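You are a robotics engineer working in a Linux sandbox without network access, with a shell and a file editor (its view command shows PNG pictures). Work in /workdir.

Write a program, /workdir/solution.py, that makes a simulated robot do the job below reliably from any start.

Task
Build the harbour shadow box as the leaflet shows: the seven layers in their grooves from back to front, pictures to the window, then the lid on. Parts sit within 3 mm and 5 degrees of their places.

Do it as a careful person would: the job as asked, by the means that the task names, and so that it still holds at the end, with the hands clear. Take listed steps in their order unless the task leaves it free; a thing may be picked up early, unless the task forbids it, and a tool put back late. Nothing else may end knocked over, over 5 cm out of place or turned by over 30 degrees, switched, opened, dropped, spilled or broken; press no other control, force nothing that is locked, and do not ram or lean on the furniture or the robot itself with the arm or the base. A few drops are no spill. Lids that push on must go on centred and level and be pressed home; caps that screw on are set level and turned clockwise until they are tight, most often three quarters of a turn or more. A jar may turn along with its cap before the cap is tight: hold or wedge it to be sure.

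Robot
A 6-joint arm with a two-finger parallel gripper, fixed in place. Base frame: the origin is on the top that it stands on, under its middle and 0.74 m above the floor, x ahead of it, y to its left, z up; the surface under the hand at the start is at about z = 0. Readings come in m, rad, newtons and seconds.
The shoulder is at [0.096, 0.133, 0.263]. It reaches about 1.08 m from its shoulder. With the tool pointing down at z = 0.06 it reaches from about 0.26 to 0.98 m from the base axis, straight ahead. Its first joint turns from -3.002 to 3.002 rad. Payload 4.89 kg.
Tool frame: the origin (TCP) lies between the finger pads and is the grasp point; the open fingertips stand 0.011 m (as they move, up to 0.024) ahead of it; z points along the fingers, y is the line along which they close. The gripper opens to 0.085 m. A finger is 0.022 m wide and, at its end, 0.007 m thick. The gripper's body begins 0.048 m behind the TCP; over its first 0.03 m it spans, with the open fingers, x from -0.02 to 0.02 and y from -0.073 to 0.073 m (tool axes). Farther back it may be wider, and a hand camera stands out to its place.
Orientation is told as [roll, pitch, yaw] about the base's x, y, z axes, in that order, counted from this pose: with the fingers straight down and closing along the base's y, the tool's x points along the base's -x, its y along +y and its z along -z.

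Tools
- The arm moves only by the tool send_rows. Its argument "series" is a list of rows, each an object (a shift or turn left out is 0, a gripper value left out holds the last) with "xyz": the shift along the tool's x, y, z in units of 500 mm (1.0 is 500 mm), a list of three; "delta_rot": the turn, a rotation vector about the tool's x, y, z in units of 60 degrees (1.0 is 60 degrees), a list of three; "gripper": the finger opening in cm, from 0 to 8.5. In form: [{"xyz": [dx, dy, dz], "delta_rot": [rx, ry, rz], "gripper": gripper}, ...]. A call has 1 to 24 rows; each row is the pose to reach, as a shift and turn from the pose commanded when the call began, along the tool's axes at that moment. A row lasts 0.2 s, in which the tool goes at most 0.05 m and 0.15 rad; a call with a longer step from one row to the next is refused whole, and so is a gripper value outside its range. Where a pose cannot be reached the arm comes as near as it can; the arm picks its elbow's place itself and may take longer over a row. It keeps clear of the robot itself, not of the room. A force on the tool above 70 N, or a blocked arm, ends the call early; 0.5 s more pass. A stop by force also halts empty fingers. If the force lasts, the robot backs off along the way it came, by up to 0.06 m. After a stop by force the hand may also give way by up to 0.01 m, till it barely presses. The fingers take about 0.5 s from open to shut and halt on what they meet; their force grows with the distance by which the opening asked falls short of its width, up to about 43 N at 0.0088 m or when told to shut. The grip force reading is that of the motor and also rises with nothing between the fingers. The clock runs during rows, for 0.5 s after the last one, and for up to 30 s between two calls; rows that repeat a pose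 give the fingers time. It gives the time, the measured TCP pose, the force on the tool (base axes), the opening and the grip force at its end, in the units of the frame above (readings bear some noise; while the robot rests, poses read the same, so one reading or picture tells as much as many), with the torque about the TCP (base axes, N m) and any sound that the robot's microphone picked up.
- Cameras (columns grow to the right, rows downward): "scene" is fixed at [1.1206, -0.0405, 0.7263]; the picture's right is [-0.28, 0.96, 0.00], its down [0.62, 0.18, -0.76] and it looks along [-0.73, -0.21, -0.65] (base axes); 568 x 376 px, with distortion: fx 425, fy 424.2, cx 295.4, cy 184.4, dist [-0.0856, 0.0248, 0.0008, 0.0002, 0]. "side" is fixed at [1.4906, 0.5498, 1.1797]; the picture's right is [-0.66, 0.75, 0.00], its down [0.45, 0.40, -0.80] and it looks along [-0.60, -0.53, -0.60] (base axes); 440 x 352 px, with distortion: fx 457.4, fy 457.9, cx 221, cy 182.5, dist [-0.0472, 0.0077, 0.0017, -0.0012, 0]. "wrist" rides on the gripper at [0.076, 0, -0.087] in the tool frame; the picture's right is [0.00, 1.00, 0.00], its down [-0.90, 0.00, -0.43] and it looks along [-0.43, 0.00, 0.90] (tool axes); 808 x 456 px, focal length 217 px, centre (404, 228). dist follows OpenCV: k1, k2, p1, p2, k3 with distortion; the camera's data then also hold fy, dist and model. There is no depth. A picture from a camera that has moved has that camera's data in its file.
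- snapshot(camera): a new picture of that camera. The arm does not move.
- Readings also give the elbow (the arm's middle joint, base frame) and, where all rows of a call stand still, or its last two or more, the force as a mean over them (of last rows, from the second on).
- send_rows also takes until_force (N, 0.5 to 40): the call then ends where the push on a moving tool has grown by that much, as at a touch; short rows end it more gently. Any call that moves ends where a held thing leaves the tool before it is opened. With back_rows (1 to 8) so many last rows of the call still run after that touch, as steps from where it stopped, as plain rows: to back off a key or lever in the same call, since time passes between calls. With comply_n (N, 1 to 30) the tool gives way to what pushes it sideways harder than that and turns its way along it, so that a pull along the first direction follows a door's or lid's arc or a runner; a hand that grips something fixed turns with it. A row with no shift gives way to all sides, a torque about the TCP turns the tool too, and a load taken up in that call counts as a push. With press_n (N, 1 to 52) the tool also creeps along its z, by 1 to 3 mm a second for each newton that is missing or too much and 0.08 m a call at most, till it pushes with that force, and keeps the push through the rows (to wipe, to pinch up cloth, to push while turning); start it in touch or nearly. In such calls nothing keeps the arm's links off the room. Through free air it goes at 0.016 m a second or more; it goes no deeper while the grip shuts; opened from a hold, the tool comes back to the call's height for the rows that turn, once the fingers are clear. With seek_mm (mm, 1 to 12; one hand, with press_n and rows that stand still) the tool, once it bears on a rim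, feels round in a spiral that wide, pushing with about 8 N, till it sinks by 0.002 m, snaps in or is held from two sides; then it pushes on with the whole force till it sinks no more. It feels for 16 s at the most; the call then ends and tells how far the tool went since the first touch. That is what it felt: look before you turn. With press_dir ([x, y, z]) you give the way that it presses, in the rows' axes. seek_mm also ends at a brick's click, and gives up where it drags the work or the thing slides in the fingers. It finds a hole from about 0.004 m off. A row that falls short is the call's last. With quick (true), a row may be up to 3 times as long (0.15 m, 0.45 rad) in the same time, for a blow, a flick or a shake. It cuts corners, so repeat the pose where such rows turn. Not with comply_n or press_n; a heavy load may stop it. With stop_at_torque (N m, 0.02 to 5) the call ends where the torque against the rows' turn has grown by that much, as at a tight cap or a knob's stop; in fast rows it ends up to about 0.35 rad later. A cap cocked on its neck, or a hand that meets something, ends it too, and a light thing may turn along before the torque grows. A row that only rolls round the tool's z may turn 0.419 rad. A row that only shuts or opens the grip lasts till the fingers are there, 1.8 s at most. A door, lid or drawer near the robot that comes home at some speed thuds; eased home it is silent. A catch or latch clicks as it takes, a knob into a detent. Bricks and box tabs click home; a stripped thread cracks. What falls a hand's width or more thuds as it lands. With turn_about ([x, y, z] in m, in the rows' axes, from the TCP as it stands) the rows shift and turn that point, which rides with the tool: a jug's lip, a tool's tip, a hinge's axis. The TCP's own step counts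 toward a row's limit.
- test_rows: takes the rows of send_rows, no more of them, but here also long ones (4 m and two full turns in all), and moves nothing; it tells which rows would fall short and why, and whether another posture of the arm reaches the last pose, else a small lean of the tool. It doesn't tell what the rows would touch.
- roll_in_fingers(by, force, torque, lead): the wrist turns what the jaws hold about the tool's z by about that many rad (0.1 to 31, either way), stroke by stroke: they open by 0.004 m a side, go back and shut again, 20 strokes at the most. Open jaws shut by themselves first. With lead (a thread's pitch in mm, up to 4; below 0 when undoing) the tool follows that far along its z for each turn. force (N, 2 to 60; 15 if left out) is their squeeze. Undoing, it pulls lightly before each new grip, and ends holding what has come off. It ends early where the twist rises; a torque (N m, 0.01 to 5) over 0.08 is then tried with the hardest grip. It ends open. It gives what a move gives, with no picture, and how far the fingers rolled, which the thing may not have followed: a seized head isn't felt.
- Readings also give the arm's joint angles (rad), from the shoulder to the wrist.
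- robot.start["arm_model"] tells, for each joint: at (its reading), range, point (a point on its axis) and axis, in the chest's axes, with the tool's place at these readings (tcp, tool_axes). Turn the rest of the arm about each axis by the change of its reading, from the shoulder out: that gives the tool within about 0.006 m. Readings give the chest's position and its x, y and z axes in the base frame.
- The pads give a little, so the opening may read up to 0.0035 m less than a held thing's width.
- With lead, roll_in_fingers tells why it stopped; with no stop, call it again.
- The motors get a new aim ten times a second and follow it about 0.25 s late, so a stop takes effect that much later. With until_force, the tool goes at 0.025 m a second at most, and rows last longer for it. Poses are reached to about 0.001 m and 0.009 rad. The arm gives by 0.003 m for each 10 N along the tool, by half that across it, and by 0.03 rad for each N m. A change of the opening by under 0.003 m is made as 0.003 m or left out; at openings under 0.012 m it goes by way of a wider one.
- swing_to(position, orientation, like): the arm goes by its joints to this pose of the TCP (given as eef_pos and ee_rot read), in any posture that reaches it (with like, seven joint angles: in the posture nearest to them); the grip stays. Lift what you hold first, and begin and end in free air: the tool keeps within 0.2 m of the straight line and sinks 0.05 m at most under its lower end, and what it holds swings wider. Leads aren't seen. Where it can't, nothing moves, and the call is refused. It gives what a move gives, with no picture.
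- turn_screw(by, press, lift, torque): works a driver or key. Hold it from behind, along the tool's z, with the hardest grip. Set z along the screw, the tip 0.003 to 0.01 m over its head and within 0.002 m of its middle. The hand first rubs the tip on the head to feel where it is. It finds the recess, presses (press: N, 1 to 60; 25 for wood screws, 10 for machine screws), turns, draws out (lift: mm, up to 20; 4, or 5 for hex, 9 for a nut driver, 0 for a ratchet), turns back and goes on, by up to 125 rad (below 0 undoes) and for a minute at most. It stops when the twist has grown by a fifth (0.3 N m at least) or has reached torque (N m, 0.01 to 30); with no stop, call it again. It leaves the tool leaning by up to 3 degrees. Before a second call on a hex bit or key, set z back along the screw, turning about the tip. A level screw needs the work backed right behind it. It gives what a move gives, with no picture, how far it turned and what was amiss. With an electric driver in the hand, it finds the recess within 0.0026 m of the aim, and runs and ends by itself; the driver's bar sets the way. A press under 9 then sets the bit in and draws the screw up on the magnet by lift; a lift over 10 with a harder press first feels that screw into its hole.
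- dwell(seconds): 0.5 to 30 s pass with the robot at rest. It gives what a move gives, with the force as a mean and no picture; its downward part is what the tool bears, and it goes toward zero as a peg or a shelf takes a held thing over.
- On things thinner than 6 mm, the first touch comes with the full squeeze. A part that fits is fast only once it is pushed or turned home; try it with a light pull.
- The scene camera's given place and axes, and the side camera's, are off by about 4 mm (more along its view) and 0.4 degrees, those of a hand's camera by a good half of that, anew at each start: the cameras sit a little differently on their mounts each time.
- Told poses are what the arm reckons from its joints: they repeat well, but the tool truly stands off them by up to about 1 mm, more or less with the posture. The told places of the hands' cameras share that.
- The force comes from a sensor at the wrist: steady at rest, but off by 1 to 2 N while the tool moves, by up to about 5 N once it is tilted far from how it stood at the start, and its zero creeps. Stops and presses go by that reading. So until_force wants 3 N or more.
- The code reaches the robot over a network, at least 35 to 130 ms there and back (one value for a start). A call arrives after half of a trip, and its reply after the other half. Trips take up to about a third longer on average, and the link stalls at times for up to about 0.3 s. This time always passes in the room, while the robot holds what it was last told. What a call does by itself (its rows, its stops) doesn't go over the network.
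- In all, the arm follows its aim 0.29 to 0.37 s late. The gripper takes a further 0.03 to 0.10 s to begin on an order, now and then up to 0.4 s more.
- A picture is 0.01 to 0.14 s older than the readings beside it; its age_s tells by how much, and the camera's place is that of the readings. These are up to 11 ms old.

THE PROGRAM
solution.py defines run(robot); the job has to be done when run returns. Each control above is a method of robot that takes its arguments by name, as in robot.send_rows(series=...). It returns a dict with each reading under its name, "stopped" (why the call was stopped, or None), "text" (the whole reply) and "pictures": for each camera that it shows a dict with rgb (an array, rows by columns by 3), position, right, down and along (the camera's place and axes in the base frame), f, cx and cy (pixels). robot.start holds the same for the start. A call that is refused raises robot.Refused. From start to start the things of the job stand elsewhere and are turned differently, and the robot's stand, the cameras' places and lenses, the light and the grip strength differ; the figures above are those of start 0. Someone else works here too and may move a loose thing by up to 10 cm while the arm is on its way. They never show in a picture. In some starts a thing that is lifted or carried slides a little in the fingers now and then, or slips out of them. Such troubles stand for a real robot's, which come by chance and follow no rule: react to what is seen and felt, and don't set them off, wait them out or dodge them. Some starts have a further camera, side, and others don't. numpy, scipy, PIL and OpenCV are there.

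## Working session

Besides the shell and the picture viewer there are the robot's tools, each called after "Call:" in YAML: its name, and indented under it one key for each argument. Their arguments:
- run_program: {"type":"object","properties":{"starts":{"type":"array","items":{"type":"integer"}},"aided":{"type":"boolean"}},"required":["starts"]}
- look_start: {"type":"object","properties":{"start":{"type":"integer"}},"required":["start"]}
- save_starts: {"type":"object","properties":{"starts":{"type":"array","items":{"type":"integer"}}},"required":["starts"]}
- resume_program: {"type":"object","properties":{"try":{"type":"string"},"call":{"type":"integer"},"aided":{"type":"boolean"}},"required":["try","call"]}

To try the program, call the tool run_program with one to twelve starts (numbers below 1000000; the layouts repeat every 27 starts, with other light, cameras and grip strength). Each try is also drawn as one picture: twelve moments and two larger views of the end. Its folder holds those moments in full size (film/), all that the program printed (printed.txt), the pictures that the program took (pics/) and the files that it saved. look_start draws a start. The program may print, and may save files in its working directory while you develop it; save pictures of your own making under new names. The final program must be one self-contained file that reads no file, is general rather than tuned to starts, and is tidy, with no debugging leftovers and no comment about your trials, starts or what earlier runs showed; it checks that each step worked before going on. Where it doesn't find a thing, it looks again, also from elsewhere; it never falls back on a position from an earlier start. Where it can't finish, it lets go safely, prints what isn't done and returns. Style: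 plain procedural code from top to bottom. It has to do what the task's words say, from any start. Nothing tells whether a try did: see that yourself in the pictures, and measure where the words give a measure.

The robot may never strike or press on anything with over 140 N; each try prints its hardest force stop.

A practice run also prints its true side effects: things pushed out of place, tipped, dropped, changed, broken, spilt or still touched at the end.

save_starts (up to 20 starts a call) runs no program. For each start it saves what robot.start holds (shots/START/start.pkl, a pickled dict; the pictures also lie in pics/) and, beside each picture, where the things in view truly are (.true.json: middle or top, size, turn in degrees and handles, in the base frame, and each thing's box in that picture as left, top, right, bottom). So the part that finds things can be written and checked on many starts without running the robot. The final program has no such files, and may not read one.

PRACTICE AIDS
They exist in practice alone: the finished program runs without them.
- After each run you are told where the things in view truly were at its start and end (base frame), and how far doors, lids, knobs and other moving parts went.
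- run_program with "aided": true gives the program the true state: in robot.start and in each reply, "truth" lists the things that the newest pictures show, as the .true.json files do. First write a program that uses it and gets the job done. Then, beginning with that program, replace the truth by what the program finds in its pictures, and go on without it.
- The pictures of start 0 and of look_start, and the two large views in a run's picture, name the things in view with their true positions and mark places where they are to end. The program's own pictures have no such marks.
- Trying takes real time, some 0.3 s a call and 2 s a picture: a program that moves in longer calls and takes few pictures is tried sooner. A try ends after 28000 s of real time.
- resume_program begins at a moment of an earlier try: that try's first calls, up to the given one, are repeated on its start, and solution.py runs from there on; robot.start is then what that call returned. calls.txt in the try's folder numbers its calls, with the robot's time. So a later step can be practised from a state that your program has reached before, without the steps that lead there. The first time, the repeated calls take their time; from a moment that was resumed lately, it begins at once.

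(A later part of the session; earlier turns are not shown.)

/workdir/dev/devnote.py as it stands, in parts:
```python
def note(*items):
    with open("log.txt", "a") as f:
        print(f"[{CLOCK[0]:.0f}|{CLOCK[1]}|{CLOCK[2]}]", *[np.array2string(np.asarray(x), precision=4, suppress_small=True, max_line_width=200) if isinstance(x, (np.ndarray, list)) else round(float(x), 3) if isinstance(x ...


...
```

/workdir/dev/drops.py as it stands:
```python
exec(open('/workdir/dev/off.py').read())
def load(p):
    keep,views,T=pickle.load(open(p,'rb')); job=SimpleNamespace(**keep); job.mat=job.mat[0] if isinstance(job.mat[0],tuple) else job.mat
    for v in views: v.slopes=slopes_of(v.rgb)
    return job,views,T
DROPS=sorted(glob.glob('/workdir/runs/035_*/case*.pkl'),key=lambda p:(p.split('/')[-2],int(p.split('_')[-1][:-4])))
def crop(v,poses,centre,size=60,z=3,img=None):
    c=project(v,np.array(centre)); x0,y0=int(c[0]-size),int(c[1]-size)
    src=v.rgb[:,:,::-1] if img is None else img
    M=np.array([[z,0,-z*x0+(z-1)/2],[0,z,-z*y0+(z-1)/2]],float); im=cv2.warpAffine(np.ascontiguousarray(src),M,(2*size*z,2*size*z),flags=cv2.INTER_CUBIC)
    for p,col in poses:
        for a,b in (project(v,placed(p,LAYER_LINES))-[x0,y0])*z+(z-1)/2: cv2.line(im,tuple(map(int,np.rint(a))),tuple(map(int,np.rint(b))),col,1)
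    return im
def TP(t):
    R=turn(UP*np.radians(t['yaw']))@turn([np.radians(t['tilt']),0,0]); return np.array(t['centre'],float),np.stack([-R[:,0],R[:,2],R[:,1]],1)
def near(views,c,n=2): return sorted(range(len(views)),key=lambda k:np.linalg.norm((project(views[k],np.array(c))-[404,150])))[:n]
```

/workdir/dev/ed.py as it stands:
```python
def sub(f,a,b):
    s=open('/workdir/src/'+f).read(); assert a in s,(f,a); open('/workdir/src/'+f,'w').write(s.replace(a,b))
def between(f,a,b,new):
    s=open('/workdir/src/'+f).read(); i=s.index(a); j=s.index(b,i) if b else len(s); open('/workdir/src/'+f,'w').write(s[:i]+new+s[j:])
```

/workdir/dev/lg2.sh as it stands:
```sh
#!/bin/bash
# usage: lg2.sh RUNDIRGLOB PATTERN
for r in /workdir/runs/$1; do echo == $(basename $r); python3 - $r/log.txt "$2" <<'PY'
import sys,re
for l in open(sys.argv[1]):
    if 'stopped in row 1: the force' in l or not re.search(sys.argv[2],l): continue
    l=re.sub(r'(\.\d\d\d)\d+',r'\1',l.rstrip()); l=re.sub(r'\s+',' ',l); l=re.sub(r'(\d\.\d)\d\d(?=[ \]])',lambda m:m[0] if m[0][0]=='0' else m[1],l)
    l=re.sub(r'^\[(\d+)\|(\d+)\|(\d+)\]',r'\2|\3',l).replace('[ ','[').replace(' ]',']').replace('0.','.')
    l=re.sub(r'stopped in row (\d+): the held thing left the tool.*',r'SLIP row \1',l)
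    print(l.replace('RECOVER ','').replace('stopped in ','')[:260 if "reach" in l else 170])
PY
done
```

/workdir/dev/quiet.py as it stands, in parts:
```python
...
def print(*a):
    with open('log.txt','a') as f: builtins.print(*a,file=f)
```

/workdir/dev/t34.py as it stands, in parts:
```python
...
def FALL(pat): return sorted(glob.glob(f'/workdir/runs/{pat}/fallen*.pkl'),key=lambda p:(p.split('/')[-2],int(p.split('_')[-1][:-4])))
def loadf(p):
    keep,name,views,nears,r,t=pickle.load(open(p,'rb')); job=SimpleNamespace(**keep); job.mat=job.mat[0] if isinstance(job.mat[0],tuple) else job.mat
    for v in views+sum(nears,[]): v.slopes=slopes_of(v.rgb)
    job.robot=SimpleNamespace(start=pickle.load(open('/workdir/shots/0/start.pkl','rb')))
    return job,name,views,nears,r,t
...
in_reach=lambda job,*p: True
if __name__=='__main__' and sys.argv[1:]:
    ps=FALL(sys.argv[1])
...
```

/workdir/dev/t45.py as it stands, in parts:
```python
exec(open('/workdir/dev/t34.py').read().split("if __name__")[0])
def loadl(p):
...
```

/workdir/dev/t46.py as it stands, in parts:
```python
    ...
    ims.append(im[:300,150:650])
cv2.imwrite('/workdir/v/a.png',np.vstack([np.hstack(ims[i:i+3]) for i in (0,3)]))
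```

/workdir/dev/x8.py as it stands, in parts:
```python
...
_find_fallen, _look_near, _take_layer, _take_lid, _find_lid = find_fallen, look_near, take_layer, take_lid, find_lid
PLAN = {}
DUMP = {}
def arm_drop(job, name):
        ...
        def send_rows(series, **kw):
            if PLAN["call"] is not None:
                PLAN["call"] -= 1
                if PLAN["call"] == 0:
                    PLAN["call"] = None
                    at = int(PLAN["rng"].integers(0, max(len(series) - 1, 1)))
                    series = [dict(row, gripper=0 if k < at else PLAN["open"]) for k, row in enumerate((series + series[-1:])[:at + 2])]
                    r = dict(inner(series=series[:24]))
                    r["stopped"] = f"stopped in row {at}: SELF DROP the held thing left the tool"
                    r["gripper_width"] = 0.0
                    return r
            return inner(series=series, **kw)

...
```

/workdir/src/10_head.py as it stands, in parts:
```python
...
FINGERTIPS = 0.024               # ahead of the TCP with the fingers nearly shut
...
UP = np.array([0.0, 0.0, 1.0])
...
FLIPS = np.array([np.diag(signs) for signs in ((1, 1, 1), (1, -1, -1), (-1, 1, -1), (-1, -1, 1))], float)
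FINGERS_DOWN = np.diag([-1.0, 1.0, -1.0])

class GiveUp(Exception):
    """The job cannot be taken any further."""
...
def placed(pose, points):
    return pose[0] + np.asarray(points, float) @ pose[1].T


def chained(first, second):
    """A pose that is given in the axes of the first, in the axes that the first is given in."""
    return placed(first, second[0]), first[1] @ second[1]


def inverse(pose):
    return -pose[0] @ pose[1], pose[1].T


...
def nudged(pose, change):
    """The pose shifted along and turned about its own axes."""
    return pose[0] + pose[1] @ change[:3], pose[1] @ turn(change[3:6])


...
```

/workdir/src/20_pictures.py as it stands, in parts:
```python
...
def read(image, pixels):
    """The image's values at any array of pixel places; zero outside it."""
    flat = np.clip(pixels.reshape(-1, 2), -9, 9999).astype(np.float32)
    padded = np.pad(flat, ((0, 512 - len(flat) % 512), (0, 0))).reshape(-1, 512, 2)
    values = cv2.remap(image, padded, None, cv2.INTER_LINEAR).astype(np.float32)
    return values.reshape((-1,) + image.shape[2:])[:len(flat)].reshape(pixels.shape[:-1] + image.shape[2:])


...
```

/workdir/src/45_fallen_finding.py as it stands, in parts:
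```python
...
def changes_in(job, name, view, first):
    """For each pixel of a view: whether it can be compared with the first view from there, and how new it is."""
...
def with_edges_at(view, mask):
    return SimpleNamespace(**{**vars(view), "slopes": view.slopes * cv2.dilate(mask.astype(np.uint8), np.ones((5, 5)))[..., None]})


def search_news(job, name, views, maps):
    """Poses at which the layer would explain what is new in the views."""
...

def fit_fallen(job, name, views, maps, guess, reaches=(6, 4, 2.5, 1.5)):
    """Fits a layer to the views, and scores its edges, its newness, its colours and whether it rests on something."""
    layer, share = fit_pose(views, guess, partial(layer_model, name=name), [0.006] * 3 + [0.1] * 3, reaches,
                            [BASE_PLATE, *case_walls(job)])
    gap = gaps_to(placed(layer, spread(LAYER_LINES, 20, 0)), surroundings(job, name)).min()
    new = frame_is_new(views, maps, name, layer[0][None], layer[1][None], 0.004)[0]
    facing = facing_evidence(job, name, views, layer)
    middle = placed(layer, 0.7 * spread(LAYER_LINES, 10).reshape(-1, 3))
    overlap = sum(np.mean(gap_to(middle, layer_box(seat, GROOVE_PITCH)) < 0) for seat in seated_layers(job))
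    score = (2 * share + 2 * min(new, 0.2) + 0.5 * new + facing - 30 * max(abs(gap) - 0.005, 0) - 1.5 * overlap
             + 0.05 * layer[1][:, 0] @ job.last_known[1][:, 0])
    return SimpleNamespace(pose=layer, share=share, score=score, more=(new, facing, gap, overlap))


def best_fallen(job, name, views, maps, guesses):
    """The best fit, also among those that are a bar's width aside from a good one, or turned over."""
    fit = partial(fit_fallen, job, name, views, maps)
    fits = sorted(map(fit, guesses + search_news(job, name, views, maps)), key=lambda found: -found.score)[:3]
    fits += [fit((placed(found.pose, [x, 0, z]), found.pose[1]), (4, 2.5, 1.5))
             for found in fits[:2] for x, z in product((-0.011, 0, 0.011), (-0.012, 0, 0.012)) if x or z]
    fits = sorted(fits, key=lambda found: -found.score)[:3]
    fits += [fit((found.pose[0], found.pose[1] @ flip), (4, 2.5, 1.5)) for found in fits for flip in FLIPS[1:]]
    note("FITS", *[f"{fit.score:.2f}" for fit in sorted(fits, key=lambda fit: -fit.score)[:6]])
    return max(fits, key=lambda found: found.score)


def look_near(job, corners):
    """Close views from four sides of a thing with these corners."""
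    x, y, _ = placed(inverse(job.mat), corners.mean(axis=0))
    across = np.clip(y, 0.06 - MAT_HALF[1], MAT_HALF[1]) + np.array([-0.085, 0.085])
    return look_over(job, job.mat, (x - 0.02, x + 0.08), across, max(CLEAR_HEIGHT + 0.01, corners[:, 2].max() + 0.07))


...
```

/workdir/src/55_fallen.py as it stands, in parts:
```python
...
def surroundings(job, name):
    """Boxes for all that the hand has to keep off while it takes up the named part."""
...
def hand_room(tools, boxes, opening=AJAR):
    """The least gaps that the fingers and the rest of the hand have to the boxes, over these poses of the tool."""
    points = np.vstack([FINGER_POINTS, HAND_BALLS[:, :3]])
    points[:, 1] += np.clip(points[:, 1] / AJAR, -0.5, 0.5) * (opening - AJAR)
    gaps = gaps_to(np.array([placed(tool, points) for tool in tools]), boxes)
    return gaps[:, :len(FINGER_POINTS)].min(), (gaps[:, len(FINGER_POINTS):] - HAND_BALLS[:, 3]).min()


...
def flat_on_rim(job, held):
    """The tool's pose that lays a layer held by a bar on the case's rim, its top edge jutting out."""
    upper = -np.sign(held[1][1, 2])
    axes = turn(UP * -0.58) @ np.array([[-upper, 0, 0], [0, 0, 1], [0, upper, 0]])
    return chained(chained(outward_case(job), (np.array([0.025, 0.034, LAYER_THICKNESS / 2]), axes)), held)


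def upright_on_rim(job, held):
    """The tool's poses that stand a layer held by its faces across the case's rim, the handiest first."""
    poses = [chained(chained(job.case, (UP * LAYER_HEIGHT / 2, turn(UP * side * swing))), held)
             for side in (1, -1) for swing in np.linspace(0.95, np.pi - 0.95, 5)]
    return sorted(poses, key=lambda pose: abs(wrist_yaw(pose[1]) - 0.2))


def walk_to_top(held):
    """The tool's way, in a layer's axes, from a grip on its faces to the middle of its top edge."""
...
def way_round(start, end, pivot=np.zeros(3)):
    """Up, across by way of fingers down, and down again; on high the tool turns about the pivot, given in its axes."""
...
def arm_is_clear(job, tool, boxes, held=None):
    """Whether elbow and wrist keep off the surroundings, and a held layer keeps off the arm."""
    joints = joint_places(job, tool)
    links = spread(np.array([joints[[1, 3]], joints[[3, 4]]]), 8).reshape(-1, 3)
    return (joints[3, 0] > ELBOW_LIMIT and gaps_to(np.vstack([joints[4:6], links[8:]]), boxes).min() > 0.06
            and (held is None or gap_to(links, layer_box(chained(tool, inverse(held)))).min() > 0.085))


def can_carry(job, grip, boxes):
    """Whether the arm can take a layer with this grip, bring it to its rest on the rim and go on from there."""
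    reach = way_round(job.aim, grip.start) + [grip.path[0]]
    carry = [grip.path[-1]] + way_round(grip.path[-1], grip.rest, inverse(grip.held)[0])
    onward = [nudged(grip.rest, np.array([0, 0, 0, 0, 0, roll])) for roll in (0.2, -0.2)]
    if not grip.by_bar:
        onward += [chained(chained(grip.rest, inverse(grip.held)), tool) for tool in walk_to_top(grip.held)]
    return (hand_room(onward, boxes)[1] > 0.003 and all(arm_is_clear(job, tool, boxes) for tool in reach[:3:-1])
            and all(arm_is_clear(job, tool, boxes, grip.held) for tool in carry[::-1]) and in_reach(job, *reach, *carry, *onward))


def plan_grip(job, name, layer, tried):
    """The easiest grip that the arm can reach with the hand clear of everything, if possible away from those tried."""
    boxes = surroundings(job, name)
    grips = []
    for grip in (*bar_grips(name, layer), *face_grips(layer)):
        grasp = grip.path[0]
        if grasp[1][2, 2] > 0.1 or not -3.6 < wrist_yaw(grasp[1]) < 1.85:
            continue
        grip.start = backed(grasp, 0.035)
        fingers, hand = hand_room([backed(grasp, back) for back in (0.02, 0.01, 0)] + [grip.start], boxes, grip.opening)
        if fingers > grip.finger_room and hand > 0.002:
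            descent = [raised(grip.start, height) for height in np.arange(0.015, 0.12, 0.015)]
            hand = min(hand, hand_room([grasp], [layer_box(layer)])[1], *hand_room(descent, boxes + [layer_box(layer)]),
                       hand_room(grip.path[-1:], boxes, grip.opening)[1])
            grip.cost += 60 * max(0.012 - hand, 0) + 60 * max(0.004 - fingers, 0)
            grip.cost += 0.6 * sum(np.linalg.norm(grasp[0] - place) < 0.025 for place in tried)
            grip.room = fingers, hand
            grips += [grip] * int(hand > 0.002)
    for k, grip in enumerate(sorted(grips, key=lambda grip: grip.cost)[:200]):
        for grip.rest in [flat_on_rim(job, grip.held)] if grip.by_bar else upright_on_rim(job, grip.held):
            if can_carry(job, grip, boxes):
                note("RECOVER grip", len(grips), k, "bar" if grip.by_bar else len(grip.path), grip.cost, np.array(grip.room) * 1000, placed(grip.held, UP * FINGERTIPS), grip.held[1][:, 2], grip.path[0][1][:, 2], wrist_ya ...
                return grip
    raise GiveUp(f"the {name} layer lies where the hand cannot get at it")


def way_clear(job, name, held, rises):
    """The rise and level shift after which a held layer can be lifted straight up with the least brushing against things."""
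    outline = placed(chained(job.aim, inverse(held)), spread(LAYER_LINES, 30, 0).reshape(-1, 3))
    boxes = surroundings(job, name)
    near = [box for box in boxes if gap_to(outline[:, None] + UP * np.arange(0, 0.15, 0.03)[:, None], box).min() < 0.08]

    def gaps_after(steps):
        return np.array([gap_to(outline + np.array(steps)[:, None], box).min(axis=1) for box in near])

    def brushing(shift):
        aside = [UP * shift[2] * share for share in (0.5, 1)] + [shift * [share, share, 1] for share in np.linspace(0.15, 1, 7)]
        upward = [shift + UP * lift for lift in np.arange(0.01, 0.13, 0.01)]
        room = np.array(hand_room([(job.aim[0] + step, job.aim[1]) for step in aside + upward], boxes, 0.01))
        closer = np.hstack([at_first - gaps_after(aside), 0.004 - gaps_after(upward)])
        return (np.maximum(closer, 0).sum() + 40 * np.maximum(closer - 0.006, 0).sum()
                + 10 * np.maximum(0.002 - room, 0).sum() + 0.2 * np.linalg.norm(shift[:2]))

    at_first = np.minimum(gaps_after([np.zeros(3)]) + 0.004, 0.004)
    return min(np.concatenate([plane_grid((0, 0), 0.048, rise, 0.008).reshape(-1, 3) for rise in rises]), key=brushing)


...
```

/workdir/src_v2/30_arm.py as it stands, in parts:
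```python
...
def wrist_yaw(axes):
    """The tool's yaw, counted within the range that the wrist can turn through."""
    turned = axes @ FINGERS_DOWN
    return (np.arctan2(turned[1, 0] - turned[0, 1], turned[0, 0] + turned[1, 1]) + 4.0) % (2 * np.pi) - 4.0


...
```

```bash
cd /workdir; cat > dev/t48.py <<'EOF'
exec(open('/workdir/dev/t34.py').read().split("if __name__")[0])
p=FALL(sys.argv[1])[int(sys.argv[2])]
job,name,views,nears,r,t=loadf(p)
maps=[changes_in(job,name,v,f) for v,f in zip(views,job.first_views)]
views=[with_edges_at(v,m[...,1]>0.4*m[...,0]-0.1) for v,m in zip(views,maps)]
T=TP(t); print(T[1], job.layers.keys())
allv=views+nears[0]
for g in (r,T):
    for reaches in ((1.5,),(4,2.5,1.5),(6,4,2.5,1.5)):
        f=fit_fallen(job,name,allv,maps,g,reaches); print((T[0]-f.pose[0])@T[1]*1000,round(f.score,2),round(f.share,2),np.array(f.more))
ims=[crop(v,[],t['centre'],size=110,z=2) for v in nears[0]]
ims2=[crop(v,[(r,(0,0,255)),(T,(0,255,0))],t['centre'],size=110,z=2) for v in nears[0]]
cv2.imwrite('/workdir/v/a.png',np.vstack([np.hstack(ims),np.hstack(ims2)]))
EOF
python3 dev/t48.py 040_start55 0
```

```text
[[ 1.   -0.   -0.  ]
 [ 0.    0.82  0.57]
 [-0.   -0.57  0.82]] dict_keys(['whale', 'cloud', 'boat', 'kelp', 'cliff', 'surf'])
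[-0.11  3.28 -7.52] 2.25 0.71 [ 0.48  0.15 -0.    0.  ]
[ 0.21  3.62 -7.75] 2.2 0.68 [ 0.49  0.15 -0.    0.  ]
[ 0.27  3.67 -7.79] 2.23 0.69 [ 0.5   0.15 -0.    0.  ]
[-0.06 -0.12 -0.2 ] 2.57 0.9 [ 0.35  0.15 -0.    0.  ]
[-0.13 -0.21 -0.46] 2.5 0.86 [ 0.36  0.15 -0.    0.  ]
[-0.13 -0.26 -0.48] 2.49 0.86 [ 0.36  0.15 -0.    0.  ]
```

View /workdir/v/a.png

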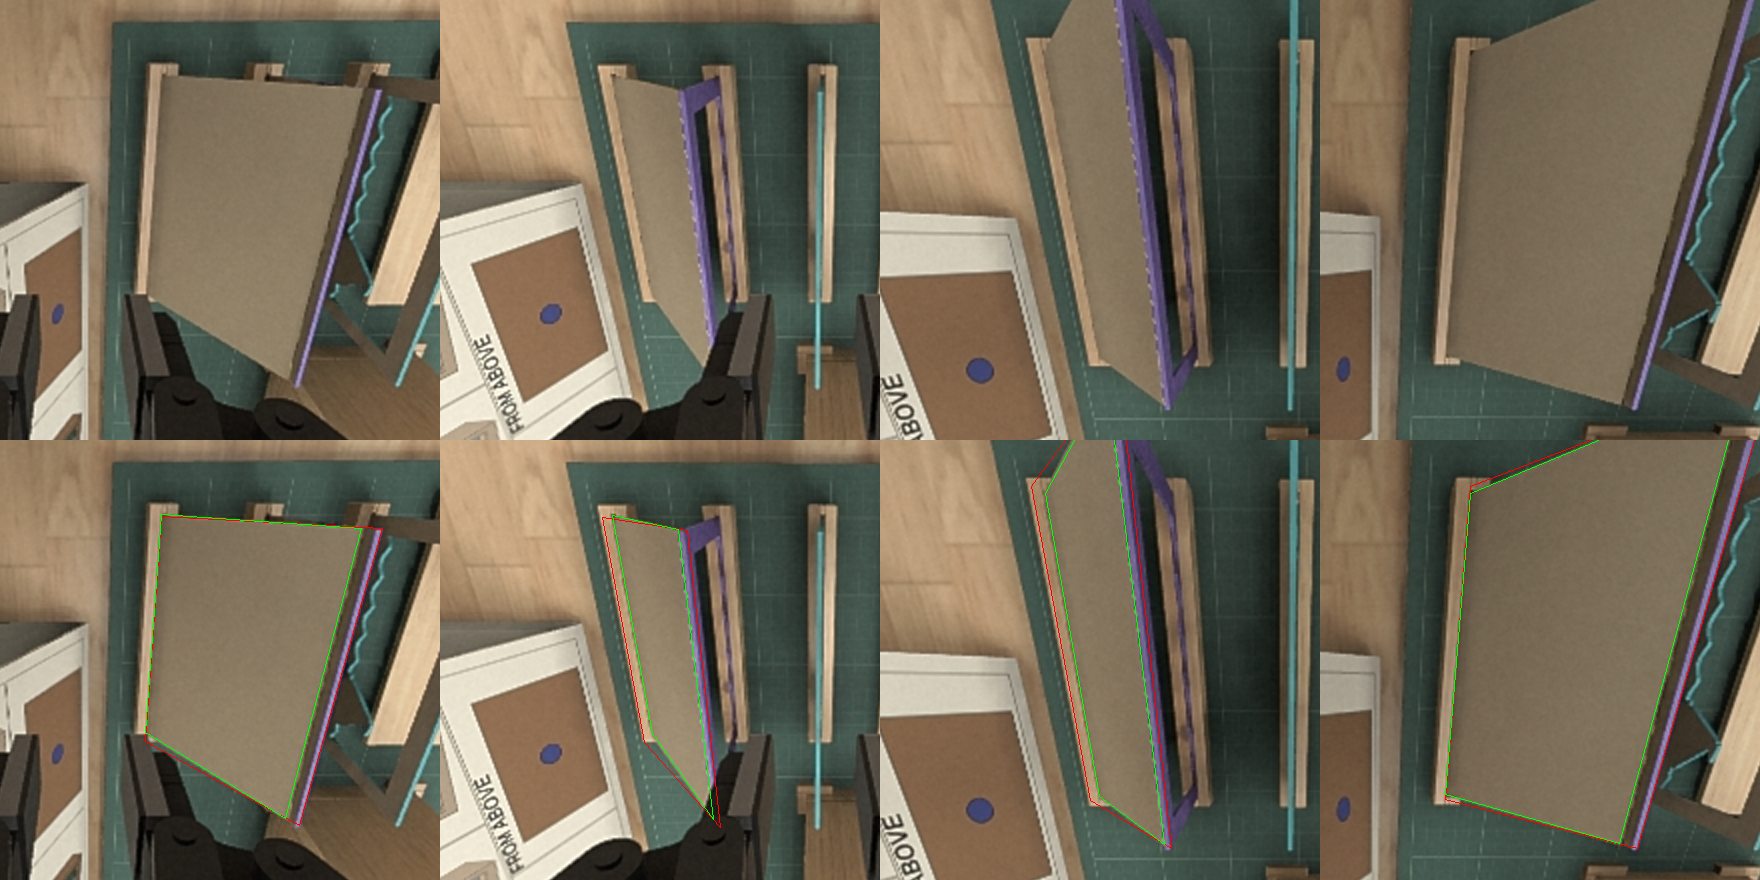

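```bash
cd /workdir; cat > /tmp/e.py <<'EOF'
exec(open('/workdir/dev/ed.py').read())
F='45_fallen_finding.py'
between(F,'def best_fallen','def look_near','''def best_fallen(job, name, views, maps, guesses):
    """The best fit, also among those that are a bar's width or less aside from a good one, or turned over."""
    def best(fits, poses, reaches):
        return sorted(fits + [fit_fallen(job, name, views, maps, pose, reaches) for pose in poses], key=lambda fit: -fit.score)[:3]

    fits = best([], guesses + search_news(job, name, views, maps), (6, 4, 2.5, 1.5))
    fits = best(fits, [(placed(fit.pose, [x, 0, z]), fit.pose[1]) for fit in fits[:2]
                       for x, z in product((-0.011, 0, 0.011), (-0.012, 0, 0.012)) if x or z], (4, 2.5, 1.5))
    fits = best(fits, [(fit.pose[0], fit.pose[1] @ flip) for fit in fits for flip in FLIPS[1:]], (4, 2.5, 1.5))
    for _ in range(2):
        fits = best(fits, [nudged(fits[0].pose, sign * step) for sign in (1, -1) for step in SMALL_STEPS], (2.5, 2, 1.5))
    note("FITS", *[f"{fit.score:.2f}" for fit in fits])
    return fits[0]


''')
sub(F,'def fit_fallen(job, name, views, maps, guess, reaches=(6, 4, 2.5, 1.5)):','def fit_fallen(job, name, views, maps, guess, reaches):')
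sub(F,'''             + 0.05 * layer[1][:, 0] @ job.last_known[1][:, 0])''','''             + (layer[1] * job.last_known[1]).sum(axis=0) @ [0.05, 0, 0.02])''')
sub('10_head.py','''FINGERS_DOWN = np''','''SMALL_STEPS = np.array([(0.006, 0, 0, 0, 0, 0), (0, 0.004, 0, 0, 0, 0), (0, 0, 0.006, 0, 0, 0), (0, 0.004, 0.006, 0, 0, 0),
                        (0, -0.004, 0.006, 0, 0, 0), (0, 0.003, 0, 0.06, 0, 0), (0, -0.003, 0, 0.06, 0, 0)])
FINGERS_DOWN = np''')
F='55_fallen.py'
between(F,'def can_carry','def plan_grip','''def can_carry(job, grip, reach, boxes):
    """Whether the arm can bring a layer with this grip to its rest on the rim and go on from there."""
    carry = [grip.path[-1]] + way_round(grip.path[-1], grip.rest, inverse(grip.held)[0])
    onward = [nudged(grip.rest, np.array([0, 0, 0, 0, 0, roll])) for roll in (0.2, -0.2)]
    if not grip.by_bar:
        onward += [chained(chained(grip.rest, inverse(grip.held)), tool) for tool in walk_to_top(grip.held)]
    return (hand_room(onward, boxes)[1] > 0.003 and all(arm_is_clear(job, tool, boxes, grip.held) for tool in carry[::-1])
            and in_reach(job, *reach, *carry, *onward))


def are_alike(pose, other):
    return np.linalg.norm(pose[0] - other[0]) < 0.015 and (pose[1] * other[1]).sum() > 2.98


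''')
sub(F,'''def plan_grip(job, name, layer, tried):
    """The easiest grip that the arm can reach with the hand clear of everything, if possible away from those tried."""
    boxes = surroundings(job, name)
    grips = []
''','''def free_grips(name, layer, boxes, tried):
    """The grips for which the hand has room, the easiest first; those near one that was tried come later."""
    grips = []
''')
between(F,'    for k, grip in enumerate(sorted(grips','def way_clear','''    return sorted(grips, key=lambda grip: grip.cost)


def plan_grip(job, name, layer, tried):
    """The easiest grip with which the arm can reach the layer and carry it."""
    boxes, ruled_out = surroundings(job, name), []
    for k, grip in enumerate(free_grips(name, layer, boxes, tried)):
        if any(are_alike(grip.path[0], other) for other in ruled_out):
            continue
        reach = way_round(job.aim, grip.start) + grip.path[:1]
        if all(arm_is_clear(job, tool, boxes) for tool in reach[:3:-1]) and in_reach(job, *reach, grip.path[-1]):
            for grip.rest in [flat_on_rim(job, grip.held)] if grip.by_bar else upright_on_rim(job, grip.held):
                if can_carry(job, grip, reach, boxes):
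                    note("RECOVER grip", len(ruled_out), k, "bar" if grip.by_bar else len(grip.path), grip.cost, np.array(grip.room) * 1000, placed(grip.held, UP * FINGERTIPS), grip.held[1][:, 2], grip.path[0][1][:, 2], wrist_yaw(grip.path[0][1]), wrist_yaw(grip.rest[1]))
                    return grip
        ruled_out.append(grip.path[0])
    raise GiveUp(f"the {name} layer lies where the hand cannot get at it")


''')
EOF
python3 /tmp/e.py; python3 dev/t34.py 040_start55 & (python3 dev/t34.py 040_start45;  python3 dev/t34.py 038_start45) > /tmp/o2; wait; cat /tmp/o2
cat > dev/x10.py <<'EOF'


exec(open("/workdir/dev/x8.py").read())
exec(open("/workdir/dev/x10_cfg.py").read())
_arm_drop = arm_drop


def arm_drop(job, name):
    first = not PLAN
    if first:
        _arm_drop(job, "none")
        PLAN["names"] = list(NAMES)
    if name in PLAN["names"]:
        PLAN["names"].remove(name)
        PLAN["open"] = 0.7
        PLAN["call"] = int(PLAN["rng"].choice(CALLS))


_install_layer = install_layer


def install_layer(job, name, groove):
    if groove >= STOP_AFTER:
        raise GiveUp("test over")
    _install_layer(job, name, groove)
EOF
cat > dev/x10_cfg.py <<'EOF'
NAMES, CALLS, STOP_AFTER = ["sun"], [1], 1
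EOF
sed -i 's/at = int(PLAN\["rng"\].integers(0, max(len(series) - 1, 1)))/at = int(PLAN["rng"].integers(0, min(MOST, max(len(series) - 1, 1))))/; s/^PLAN = {}/PLAN = {}\nMOST = 24/' dev/x8.py; echo "MOST = 6" >> dev/x10_cfg.py; dev/build.sh dev/x10.py
```

```text
040_start55/fallen_69 sun 125 was [-0.  4. -7.] [1. 1.] now [-0. -0. -1.] [1. 1.] 26s
    RECOVER grip 14 71 4 2.645 [5.94 8.7 ] [ 0.06  0.   -0.04] [-0.87  0.   -0.5 ] [-0.87 -0.21 -0.45] -0.257 0.95
    opening 0.024 [0. 0. 6.] 1.8249447345733643
040_start55/fallen_105 sun 125 was [-0.  4. -7.] [1. 1.] now [-1. -1. -3.] [1. 1.] 27s
    RECOVER grip 26 112 4 2.778 [4.93 6.1 ] [-0.06  0.   -0.01] [ 0.87  0.   -0.5 ] [ 0.86 -0.23 -0.44] -2.851 0.95
    opening 0.024 [0. 0. 6.] 1.7742321491241455
040_start45/fallen_75 sun 90 was [ 2.  0. -0.] [-1. -1.] now [ 2. -0.  0.] [1. 1.] 26s
    RECOVER grip 0 0 1 0.647 [5.31 2.13] [0.01 0.   0.04] [ 0.  0. -1.] [ 0.01  0.01 -1.  ] 0.274 0.95
    opening 0.024 [ 0.  0. 35.] 2.199439764022827
038_start45/fallen_69 sun 180 was [-0. -0. -0.] [1. 1.] now [-0. -0. -0.] [1. 1.] 26s
    RECOVER grip 2 4 4 3.6 [1.54 8.28] [0.07 0.   0.02] [-1.  0.  0.] [-0.64  0.01 -0.77] 1.576 0.951
    opening 0.024 [ 0. -8. 35.] 1.8630743026733398
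1690 solution.py
```

Call:
run_program:
  starts: [55,45,57,58,59,60,61,62,63,64]
  aided: true

```text
start 55: the program ran to its end; ended at 152 s after 86 calls; force stops 0; side effects: none; picture: runs/041_start55/film.png
truly, at the start (base frame, m): sun layer middle [0.255, -0.426, 0.066], turned -180.0 degrees; cloud layer middle [0.705, -0.261, 0.066], turned -180.0 degrees; cliff layer middle [0.705, -0.421, 0.066], turned -180.0 degrees; boat layer middle [0.255, -0.301, 0.066], turned -180.0 degrees; whale layer middle [0.705, -0.181, 0.066], turned 180.0 degrees; surf layer middle [0.255, -0.364, 0.066], turned -180.0 degrees; kelp layer middle [0.705, -0.341, 0.066], turned -180.0 degrees; shadow box lid middle [0.255, -0.2, 0.027], turned -180.0 degrees; shadow box case middle [0.48, -0.255, 0.078], turned -180.0 degrees; shadow box project board middle [0.48, -0.295, 0.013], turned -180.0 degrees
truly, at the end (base frame, m): sun layer middle [0.256, -0.421, 0.026], turned -180.0 degrees; cloud layer middle [0.705, -0.261, 0.066], turned -180.0 degrees; cliff layer middle [0.705, -0.421, 0.066], turned -180.0 degrees; boat layer middle [0.255, -0.301, 0.066], turned -180.0 degrees; whale layer middle [0.705, -0.182, 0.066], turned -180.0 degrees; surf layer middle [0.255, -0.361, 0.066], turned -180.0 degrees; kelp layer middle [0.705, -0.341, 0.066], turned -180.0 degrees; shadow box lid middle [0.255, -0.2, 0.027], turned -180.0 degrees; shadow box leaflet middle [0.461, -0.565, 0.133], turned -180.0 degrees; shadow box case middle [0.48, -0.255, 0.078], turned -180.0 degrees; shadow box project board middle [0.48, -0.295, 0.013], turned -180.0 degrees
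Stopped: the sun layer lies where the hand cannot get at it. Not done: sun, cloud, cliff, boat, whale, surf, kelp, lid.

start 45: the program ran to its end; ended at 223 s after 113 calls; force stops 0; side effects: none; picture: runs/041_start45/film.png
truly, at the start (base frame, m): sun layer middle [0.204, -0.376, 0.066], turned -180.0 degrees; cloud layer middle [0.654, -0.211, 0.066], turned -180.0 degrees; cliff layer middle [0.654, -0.371, 0.066], turned -180.0 degrees; boat layer middle [0.204, -0.251, 0.066], turned -180.0 degrees; whale layer middle [0.654, -0.131, 0.066], turned -180.0 degrees; surf layer middle [0.204, -0.314, 0.066], turned -180.0 degrees; kelp layer middle [0.654, -0.291, 0.066], turned -180.0 degrees; shadow box lid middle [0.204, -0.15, 0.027], turned -180.0 degrees
truly, at the end (base frame, m): sun layer middle [0.429, -0.244, 0.082], turned -180.0 degrees; cloud layer middle [0.654, -0.211, 0.066], turned -180.0 degrees; cliff layer middle [0.654, -0.371, 0.066], turned -180.0 degrees; boat layer middle [0.204, -0.251, 0.066], turned -180.0 degrees; whale layer middle [0.654, -0.131, 0.066], turned -180.0 degrees; surf layer middle [0.204, -0.31, 0.066], turned -180.0 degrees; kelp layer middle [0.654, -0.291, 0.066], turned -180.0 degrees; shadow box lid middle [0.204, -0.15, 0.027], turned -180.0 degrees; shadow box case middle [0.43, -0.205, 0.078], turned -180.0 degrees; shadow box project board middle [0.429, -0.245, 0.013], turned -180.0 degrees; shadow box leaflet middle [0.436, -0.518, 0.133], turned 179.0 degrees
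Stopped: test over. Not done: cloud, cliff, boat, whale, surf, kelp, lid.

start 57: the program ran to its end; ended at 147 s after 80 calls; force stops 0; side effects: none; picture: runs/041_start57/film.png
truly, at the start (base frame, m): sun layer middle [0.254, -0.426, 0.066], turned -180.0 degrees; cloud layer middle [0.704, -0.261, 0.066], turned -180.0 degrees; cliff layer middle [0.704, -0.421, 0.066], turned -180.0 degrees; boat layer middle [0.254, -0.301, 0.066], turned -180.0 degrees; whale layer middle [0.704, -0.181, 0.066], turned -180.0 degrees; surf layer middle [0.254, -0.364, 0.066], turned -180.0 degrees; kelp layer middle [0.704, -0.341, 0.066], turned -180.0 degrees; shadow box lid middle [0.254, -0.2, 0.027], turned -180.0 degrees; shadow box case middle [0.479, -0.255, 0.078], turned -180.0 degrees; shadow box project board middle [0.479, -0.295, 0.013], turned -180.0 degrees
truly, at the end (base frame, m): sun layer middle [0.255, -0.473, 0.062], turned -180.0 degrees; cloud layer middle [0.704, -0.261, 0.066], turned -180.0 degrees; cliff layer middle [0.704, -0.421, 0.066], turned -180.0 degrees; boat layer middle [0.254, -0.301, 0.066], turned -180.0 degrees; whale layer middle [0.704, -0.181, 0.066], turned -180.0 degrees; surf layer middle [0.254, -0.364, 0.066], turned -180.0 degrees; kelp layer middle [0.704, -0.341, 0.066], turned -180.0 degrees; shadow box lid middle [0.254, -0.2, 0.027], turned -180.0 degrees; shadow box leaflet middle [0.474, -0.566, 0.133], turned 179.0 degrees; shadow box case middle [0.479, -0.255, 0.078], turned -180.0 degrees; shadow box project board middle [0.479, -0.295, 0.013], turned -180.0 degrees
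Stopped: the sun layer lies where the hand cannot get at it. Not done: sun, cloud, cliff, boat, whale, surf, kelp, lid.

start 58: the program ran to its end; ended at 214 s after 108 calls; force stops 0; side effects: none; picture: runs/041_start58/film.png
truly, at the start (base frame, m): sun layer middle [0.255, -0.426, 0.066], turned -180.0 degrees; cloud layer middle [0.705, -0.261, 0.066], turned -180.0 degrees; cliff layer middle [0.705, -0.421, 0.066], turned -180.0 degrees; boat layer middle [0.255, -0.301, 0.066], turned -180.0 degrees; whale layer middle [0.705, -0.181, 0.066], turned 180.0 degrees; surf layer middle [0.255, -0.364, 0.066], turned -180.0 degrees; kelp layer middle [0.705, -0.341, 0.066], turned -180.0 degrees; shadow box lid middle [0.255, -0.2, 0.027], turned -180.0 degrees; shadow box case middle [0.48, -0.255, 0.078], turned -180.0 degrees; shadow box project board middle [0.48, -0.295, 0.013], turned -180.0 degrees
truly, at the end (base frame, m): sun layer middle [0.48, -0.295, 0.082], turned 180.0 degrees; cloud layer middle [0.705, -0.262, 0.066], turned -180.0 degrees; cliff layer middle [0.705, -0.422, 0.066], turned -180.0 degrees; boat layer middle [0.255, -0.302, 0.066], turned -180.0 degrees; whale layer middle [0.705, -0.182, 0.066], turned -180.0 degrees; surf layer middle [0.255, -0.361, 0.066], turned -180.0 degrees; kelp layer middle [0.705, -0.342, 0.066], turned -180.0 degrees; shadow box lid middle [0.255, -0.201, 0.027], turned -180.0 degrees; shadow box case middle [0.48, -0.255, 0.078], turned -180.0 degrees; shadow box project board middle [0.48, -0.295, 0.013], turned -180.0 degrees; shadow box leaflet middle [0.447, -0.577, 0.133], turned -180.0 degrees
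Stopped: test over. Not done: cloud, cliff, boat, whale, surf, kelp, lid.

start 59: the program ran to its end; ended at 156 s after 104 calls; force stops 0; side effects: none; picture: runs/041_start59/film.png
truly, at the start (base frame, m): sun layer middle [0.204, -0.376, 0.066], turned -180.0 degrees; cloud layer middle [0.654, -0.211, 0.066], turned -180.0 degrees; cliff layer middle [0.654, -0.371, 0.066], turned -180.0 degrees; boat layer middle [0.204, -0.251, 0.066], turned -180.0 degrees; whale layer middle [0.654, -0.131, 0.066], turned -180.0 degrees; surf layer middle [0.204, -0.314, 0.066], turned -180.0 degrees; kelp layer middle [0.654, -0.291, 0.066], turned -180.0 degrees; shadow box lid middle [0.204, -0.15, 0.027], turned -180.0 degrees
truly, at the end (base frame, m): sun layer middle [0.205, -0.367, 0.032], turned -180.0 degrees; cloud layer middle [0.654, -0.211, 0.066], turned -180.0 degrees; cliff layer middle [0.654, -0.371, 0.066], turned -180.0 degrees; boat layer middle [0.204, -0.251, 0.066], turned -180.0 degrees; whale layer middle [0.654, -0.131, 0.066], turned -180.0 degrees; surf layer middle [0.204, -0.31, 0.066], turned -180.0 degrees; kelp layer middle [0.654, -0.291, 0.066], turned -180.0 degrees; shadow box lid middle [0.204, -0.15, 0.027], turned -180.0 degrees; shadow box leaflet middle [0.424, -0.52, 0.133], turned 178.0 degrees; shadow box case middle [0.429, -0.205, 0.078], turned -180.0 degrees; shadow box project board middle [0.429, -0.245, 0.013], turned -180.0 degrees
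Stopped: the sun layer lies where the hand cannot get at it. Not done: sun, cloud, cliff, boat, whale, surf, kelp, lid.

start 60: the program ran to its end; ended at 150 s after 80 calls; force stops 0; side effects: none; picture: runs/041_start60/film.png
truly, at the start (base frame, m): sun layer middle [0.205, -0.376, 0.066], turned -180.0 degrees; cloud layer middle [0.655, -0.211, 0.066], turned -180.0 degrees; cliff layer middle [0.655, -0.371, 0.066], turned -180.0 degrees; boat layer middle [0.205, -0.251, 0.066], turned -180.0 degrees; whale layer middle [0.655, -0.131, 0.066], turned 180.0 degrees; surf layer middle [0.205, -0.314, 0.066], turned -180.0 degrees; kelp layer middle [0.655, -0.291, 0.066], turned -180.0 degrees; shadow box lid middle [0.205, -0.15, 0.027], turned -180.0 degrees; shadow box leaflet middle [0.477, -0.514, 0.133], turned -180.0 degrees; shadow box case middle [0.43, -0.205, 0.078], turned -180.0 degrees; shadow box project board middle [0.43, -0.245, 0.013], turned -180.0 degrees
truly, at the end (base frame, m): sun layer middle [0.207, -0.405, 0.021], turned -132.0 degrees; cloud layer middle [0.655, -0.211, 0.066], turned -180.0 degrees; cliff layer middle [0.655, -0.371, 0.066], turned -180.0 degrees; boat layer middle [0.205, -0.251, 0.066], turned -180.0 degrees; whale layer middle [0.655, -0.132, 0.066], turned -180.0 degrees; surf layer middle [0.205, -0.314, 0.066], turned -180.0 degrees; kelp layer middle [0.655, -0.291, 0.066], turned -180.0 degrees; shadow box lid middle [0.205, -0.15, 0.027], turned -180.0 degrees; shadow box leaflet middle [0.477, -0.514, 0.133], turned -180.0 degrees; shadow box case middle [0.43, -0.205, 0.078], turned -180.0 degrees; shadow box project board middle [0.43, -0.245, 0.013], turned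 -180.0 degrees
Stopped: the sun layer lies where the hand cannot get at it. Not done: sun, cloud, cliff, boat, whale, surf, kelp, lid.

start 61: the program ran to its end; ended at 225 s after 115 calls; force stops 0; side effects: none; picture: runs/041_start61/film.png
truly, at the start (base frame, m): sun layer middle [0.254, -0.426, 0.066], turned -180.0 degrees; cloud layer middle [0.704, -0.261, 0.066], turned -180.0 degrees; cliff layer middle [0.704, -0.421, 0.066], turned -180.0 degrees; boat layer middle [0.254, -0.301, 0.066], turned -180.0 degrees; whale layer middle [0.704, -0.181, 0.066], turned -180.0 degrees; surf layer middle [0.254, -0.364, 0.066], turned -180.0 degrees; kelp layer middle [0.704, -0.341, 0.066], turned -180.0 degrees; shadow box lid middle [0.254, -0.2, 0.027], turned -180.0 degrees
truly, at the end (base frame, m): sun layer middle [0.479, -0.294, 0.082], turned 180.0 degrees; cloud layer middle [0.704, -0.261, 0.066], turned -180.0 degrees; cliff layer middle [0.704, -0.421, 0.066], turned -180.0 degrees; boat layer middle [0.254, -0.301, 0.066], turned -180.0 degrees; whale layer middle [0.704, -0.181, 0.066], turned -180.0 degrees; surf layer middle [0.254, -0.36, 0.066], turned -180.0 degrees; kelp layer middle [0.704, -0.341, 0.066], turned -180.0 degrees; shadow box lid middle [0.254, -0.2, 0.027], turned -180.0 degrees; shadow box case middle [0.479, -0.255, 0.078], turned 180.0 degrees; shadow box project board middle [0.479, -0.295, 0.013], turned -180.0 degrees; shadow box leaflet middle [0.485, -0.571, 0.133], turned 178.0 degrees
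Stopped: test over. Not done: cloud, cliff, boat, whale, surf, kelp, lid.

start 62: the program ran to its end; ended at 229 s after 129 calls; force stops 0; side effects: none; picture: runs/041_start62/film.png
truly, at the start (base frame, m): sun layer middle [0.254, -0.426, 0.066], turned -180.0 degrees; cloud layer middle [0.704, -0.261, 0.066], turned -180.0 degrees; cliff layer middle [0.704, -0.421, 0.066], turned -180.0 degrees; boat layer middle [0.254, -0.301, 0.066], turned -180.0 degrees; whale layer middle [0.704, -0.181, 0.066], turned -180.0 degrees; surf layer middle [0.254, -0.364, 0.066], turned -180.0 degrees; kelp layer middle [0.704, -0.341, 0.066], turned -180.0 degrees; shadow box lid middle [0.254, -0.2, 0.027], turned -180.0 degrees; shadow box case middle [0.479, -0.255, 0.078], turned -180.0 degrees; shadow box project board middle [0.479, -0.295, 0.013], turned -180.0 degrees
truly, at the end (base frame, m): sun layer middle [0.479, -0.294, 0.082], turned -180.0 degrees; cloud layer middle [0.704, -0.261, 0.066], turned -180.0 degrees; cliff layer middle [0.705, -0.421, 0.066], turned -180.0 degrees; boat layer middle [0.254, -0.3, 0.066], turned -180.0 degrees; whale layer middle [0.704, -0.181, 0.066], turned -180.0 degrees; surf layer middle [0.254, -0.361, 0.066], turned -180.0 degrees; kelp layer middle [0.704, -0.341, 0.066], turned -180.0 degrees; shadow box lid middle [0.254, -0.2, 0.027], turned -180.0 degrees; shadow box case middle [0.479, -0.255, 0.078], turned -180.0 degrees; shadow box project board middle [0.479, -0.295, 0.013], turned -180.0 degrees; shadow box leaflet middle [0.528, -0.564, 0.133], turned -179.0 degrees
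Stopped: test over. Not done: cloud, cliff, boat, whale, surf, kelp, lid.

start 63: the program ran to its end; ended at 146 s after 86 calls; force stops 0; side effects: none; picture: runs/041_start63/film.png
truly, at the start (base frame, m): sun layer middle [0.255, -0.426, 0.066], turned -180.0 degrees; cloud layer middle [0.705, -0.261, 0.066], turned -180.0 degrees; cliff layer middle [0.705, -0.421, 0.066], turned -180.0 degrees; boat layer middle [0.255, -0.301, 0.066], turned -180.0 degrees; whale layer middle [0.705, -0.181, 0.066], turned 180.0 degrees; surf layer middle [0.255, -0.364, 0.066], turned -180.0 degrees; kelp layer middle [0.705, -0.341, 0.066], turned -180.0 degrees; shadow box lid middle [0.255, -0.2, 0.027], turned -180.0 degrees; shadow box case middle [0.48, -0.255, 0.078], turned -180.0 degrees; shadow box project board middle [0.48, -0.295, 0.013], turned -180.0 degrees; shadow box leaflet middle [0.465, -0.569, 0.133], turned -179.0 degrees
truly, at the end (base frame, m): sun layer middle [0.252, -0.426, 0.026], turned 179.0 degrees; cloud layer middle [0.705, -0.261, 0.066], turned -180.0 degrees; cliff layer middle [0.705, -0.421, 0.066], turned -180.0 degrees; boat layer middle [0.255, -0.301, 0.066], turned -180.0 degrees; whale layer middle [0.705, -0.182, 0.066], turned -180.0 degrees; surf layer middle [0.255, -0.361, 0.066], turned -180.0 degrees; kelp layer middle [0.705, -0.341, 0.066], turned -180.0 degrees; shadow box lid middle [0.255, -0.2, 0.027], turned -180.0 degrees; shadow box leaflet middle [0.465, -0.569, 0.133], turned -179.0 degrees; shadow box case middle [0.48, -0.255, 0.078], turned -180.0 degrees; shadow box project board middle [0.48, -0.295, 0.013], turned -180.0 degrees
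Stopped: the sun layer lies where the hand cannot get at it. Not done: sun, cloud, cliff, boat, whale, surf, kelp, lid.

start 64: the program ran to its end; ended at 212 s after 121 calls; force stops 0; side effects: none; picture: runs/041_start64/film.png
truly, at the start (base frame, m): sun layer middle [0.205, -0.376, 0.066], turned -180.0 degrees; cloud layer middle [0.655, -0.211, 0.066], turned -180.0 degrees; cliff layer middle [0.655, -0.371, 0.066], turned -180.0 degrees; boat layer middle [0.205, -0.251, 0.066], turned -180.0 degrees; whale layer middle [0.655, -0.131, 0.066], turned 180.0 degrees; surf layer middle [0.205, -0.314, 0.066], turned -180.0 degrees; kelp layer middle [0.655, -0.291, 0.066], turned -180.0 degrees; shadow box lid middle [0.205, -0.15, 0.027], turned -180.0 degrees; shadow box leaflet middle [0.389, -0.519, 0.133], turned 178.0 degrees; shadow box case middle [0.43, -0.205, 0.078], turned -180.0 degrees; shadow box project board middle [0.43, -0.245, 0.013], turned -180.0 degrees
truly, at the end (base frame, m): sun layer middle [0.431, -0.244, 0.082], turned -180.0 degrees; cloud layer middle [0.655, -0.211, 0.066], turned -180.0 degrees; cliff layer middle [0.655, -0.371, 0.066], turned -180.0 degrees; boat layer middle [0.205, -0.251, 0.066], turned -180.0 degrees; whale layer middle [0.655, -0.131, 0.066], turned -180.0 degrees; surf layer middle [0.205, -0.311, 0.066], turned -180.0 degrees; kelp layer middle [0.655, -0.291, 0.066], turned -180.0 degrees; shadow box lid middle [0.205, -0.15, 0.027], turned -180.0 degrees; shadow box case middle [0.43, -0.205, 0.078], turned -180.0 degrees; shadow box project board middle [0.43, -0.245, 0.013], turned -180.0 degrees; shadow box leaflet middle [0.389, -0.52, 0.133], turned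 179.0 degrees
Stopped: test over. Not done: cloud, cliff, boat, whale, surf, kelp, lid.
```

```bash
cd /workdir; dev/lg2.sh '041_*' 'TRUE f|RECOVER (grip|at|shut|clear)' | cut -c1-150; for s in 55 57 59 60 63; do echo $s; grep TEST runs/041_start$s/log.txt | cut -d']' -f2 | cut -c1-110 | sed 's/short by.*//' | sort | uniq -c | sort -rn | head -4; done
```

```text
== 041_start45
79|38 TRUE found sun [.204 -.372 .026] -18.0 180 [.025 .027] off [-.122 -.423 -1.1] n,u [.999 .999]
86|38 grip 1 2 4 3.6 [1.1 8.0] [.066 . -.030] [-1. . .] [-.636 .011 -.771] -1.5 .95
89|38 at grasp None .0 [. -.2 -.1]
91|38 shut .002 [-.8 .5 -.2] [-.01 -.02 .02] [-.024 .162 -.140] [-.004 -.000 -.002]
92|38 clear [. -8. 35.] None [. . 5.] [-.3 .2 -.5]
== 041_start55
79|38 TRUE found sun [.256 -.421 .026] -18.0 180 [.025 .027] off [-.473 -.379 1.0] n,u [.999 .999]
== 041_start57
79|38 TRUE found sun [.255 -.473 .062] -18.0 39 [.025 .099] off [-.293 .182 .490] n,u [-.999 -.999]
== 041_start58
79|38 TRUE found sun [.261 -.393 .071] -18.0 125 [.023 .119] off [.503 -.606 .877] n,u [.999 .999]
81|38 grip 1 6 4 2.4 [15.9 11.3] [.063 . -.027] [-.866 . -.5] [-.859 -.219 -.461] -.26 .95
84|38 at grasp None .0 [-1.1 -.9 1.2]
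86|38 shut .004 [-1.1 4.1 1.3] [.59 -.25 -.2] [-.695 4.2 -.625] [.103 -.001 -.019]
87|38 clear [. . 2.] touch [-.1 1.3 -18.2] [-.7 1.3 3.8]
88|38 clear [. . 2.] None [. . 5.] [-1.7 -.8 .]
== 041_start59
79|38 TRUE found sun [.205 -.367 .032] -18.0 164 [.014 .05] off [.134 -.245 .823] n,u [.999 1.]
== 041_start60
79|38 TRUE found sun [.207 -.405 .021] -132.0 12 [. .043] off [-.135 .333 -.221] n,u [-.925 -.937]
== 041_start61
79|38 TRUE found sun [.254 -.422 .026] 179.0 180 [.025 .027] off [-.107 .392 .261] n,u [1. 1.]
88|38 grip 5 10 4 3.6 [2.1 7.9] [.066 . -.030] [-1. . .] [-.638 .006 -.769] -1.5 .95
91|38 at grasp None .0 [.5 -3.5 -1.1]
93|38 shut .002 [.8 -2.8 .] [.28 .15 -.22] [.2 -.018 -.276] [.001 .002 -.001]
94|38 clear [. -8. 35.] None [. . 5.] [.3 -2.9 -1.]
== 041_start62
79|38 TRUE found sun [.256 -.393 .07] -18.0 125 [.023 .117] off [.236 -.910 -2.5] n,u [.999 .999]
81|38 grip 16 70 4 2.6 [7.7 7.8] [.063 . -.037] [-.866 . -.5] [-.867 -.230 -.441] -.271 .95
84|38 at grasp None .0 [2. 3.1 -.4]
86|38 shut .007 [3.2 5.6 .] [.65 .17 .17] [-.778 2.0 .173] [.128 -.006 -.017]
== 041_start63
79|38 TRUE found sun [.252 -.426 .026] 179.0 180 [.025 .027] off [.548 -1.4 2.9] n,u [.999 .999]
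== 041_start64
79|38 TRUE found sun [.204 -.368 .03] 18.0 167 [.016 .045] off [-.786 -.260 -.226] n,u [.999 .999]
94|38 grip 8 15 4 3.2 [4.2 2.8] [.062 . .020] [-1. . .] [-.770 .152 -.618] -1.4 .949
97|38 at grasp None .0 [-.1 1.8 -1.]
99|38 shut .002 [-.1 2.1 -1.4] [-.23 .14 .29] [.128 -.387 -.119] [.001 .003 -.000]
100|38 clear [. -8. 35.] None [. . 5.] [-.2 2. -1.6]
55
      1  TEST 23 would fall short: row 19, 20 (row 19: joint 6 at its end (1 is at the shoulder); 
      1  TEST 23 would fall short: row 17, 19, 20, 21 (row 17: joint 5 at its end (1 is at the shoulder); 
      1  TEST 23 would fall short: row 17, 18, 20, 21 (row 17: joint 6 at its end (1 is at the shoulder); 
      1  TEST 23 would fall short: row 17, 18, 19, 20, 21, 22 (row 17: the arm would meet the robot's body; 
57
59
      3  TEST 23 would fall short: row 13 (row 13: joint 6 at its end (1 is at the shoulder); 
      3  TEST 10 would fall short: row 6, 7, 8, 9, 10 (row 6: joint 6 at its end (1 is at the shoulder); 
      2  TEST 23 would fall short: row 19, 20 (row 19: joint 6 at its end (1 is at the shoulder); 
      2  TEST 23 would fall short: row 19 (row 19: joint 6 at its end (1 is at the shoulder); 
60
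63
      3  TEST 10 would fall short: row 6, 7, 8, 9, 10 (row 6: joint 6 at its end (1 is at the shoulder); 
      2  TEST 10 would fall short: row 7, 8, 9, 10 (row 7: the arm would meet the robot's body; 
      1  TEST 10 would fall short: row 8, 9, 10 (row 8: the arm would meet the robot's body; 
```

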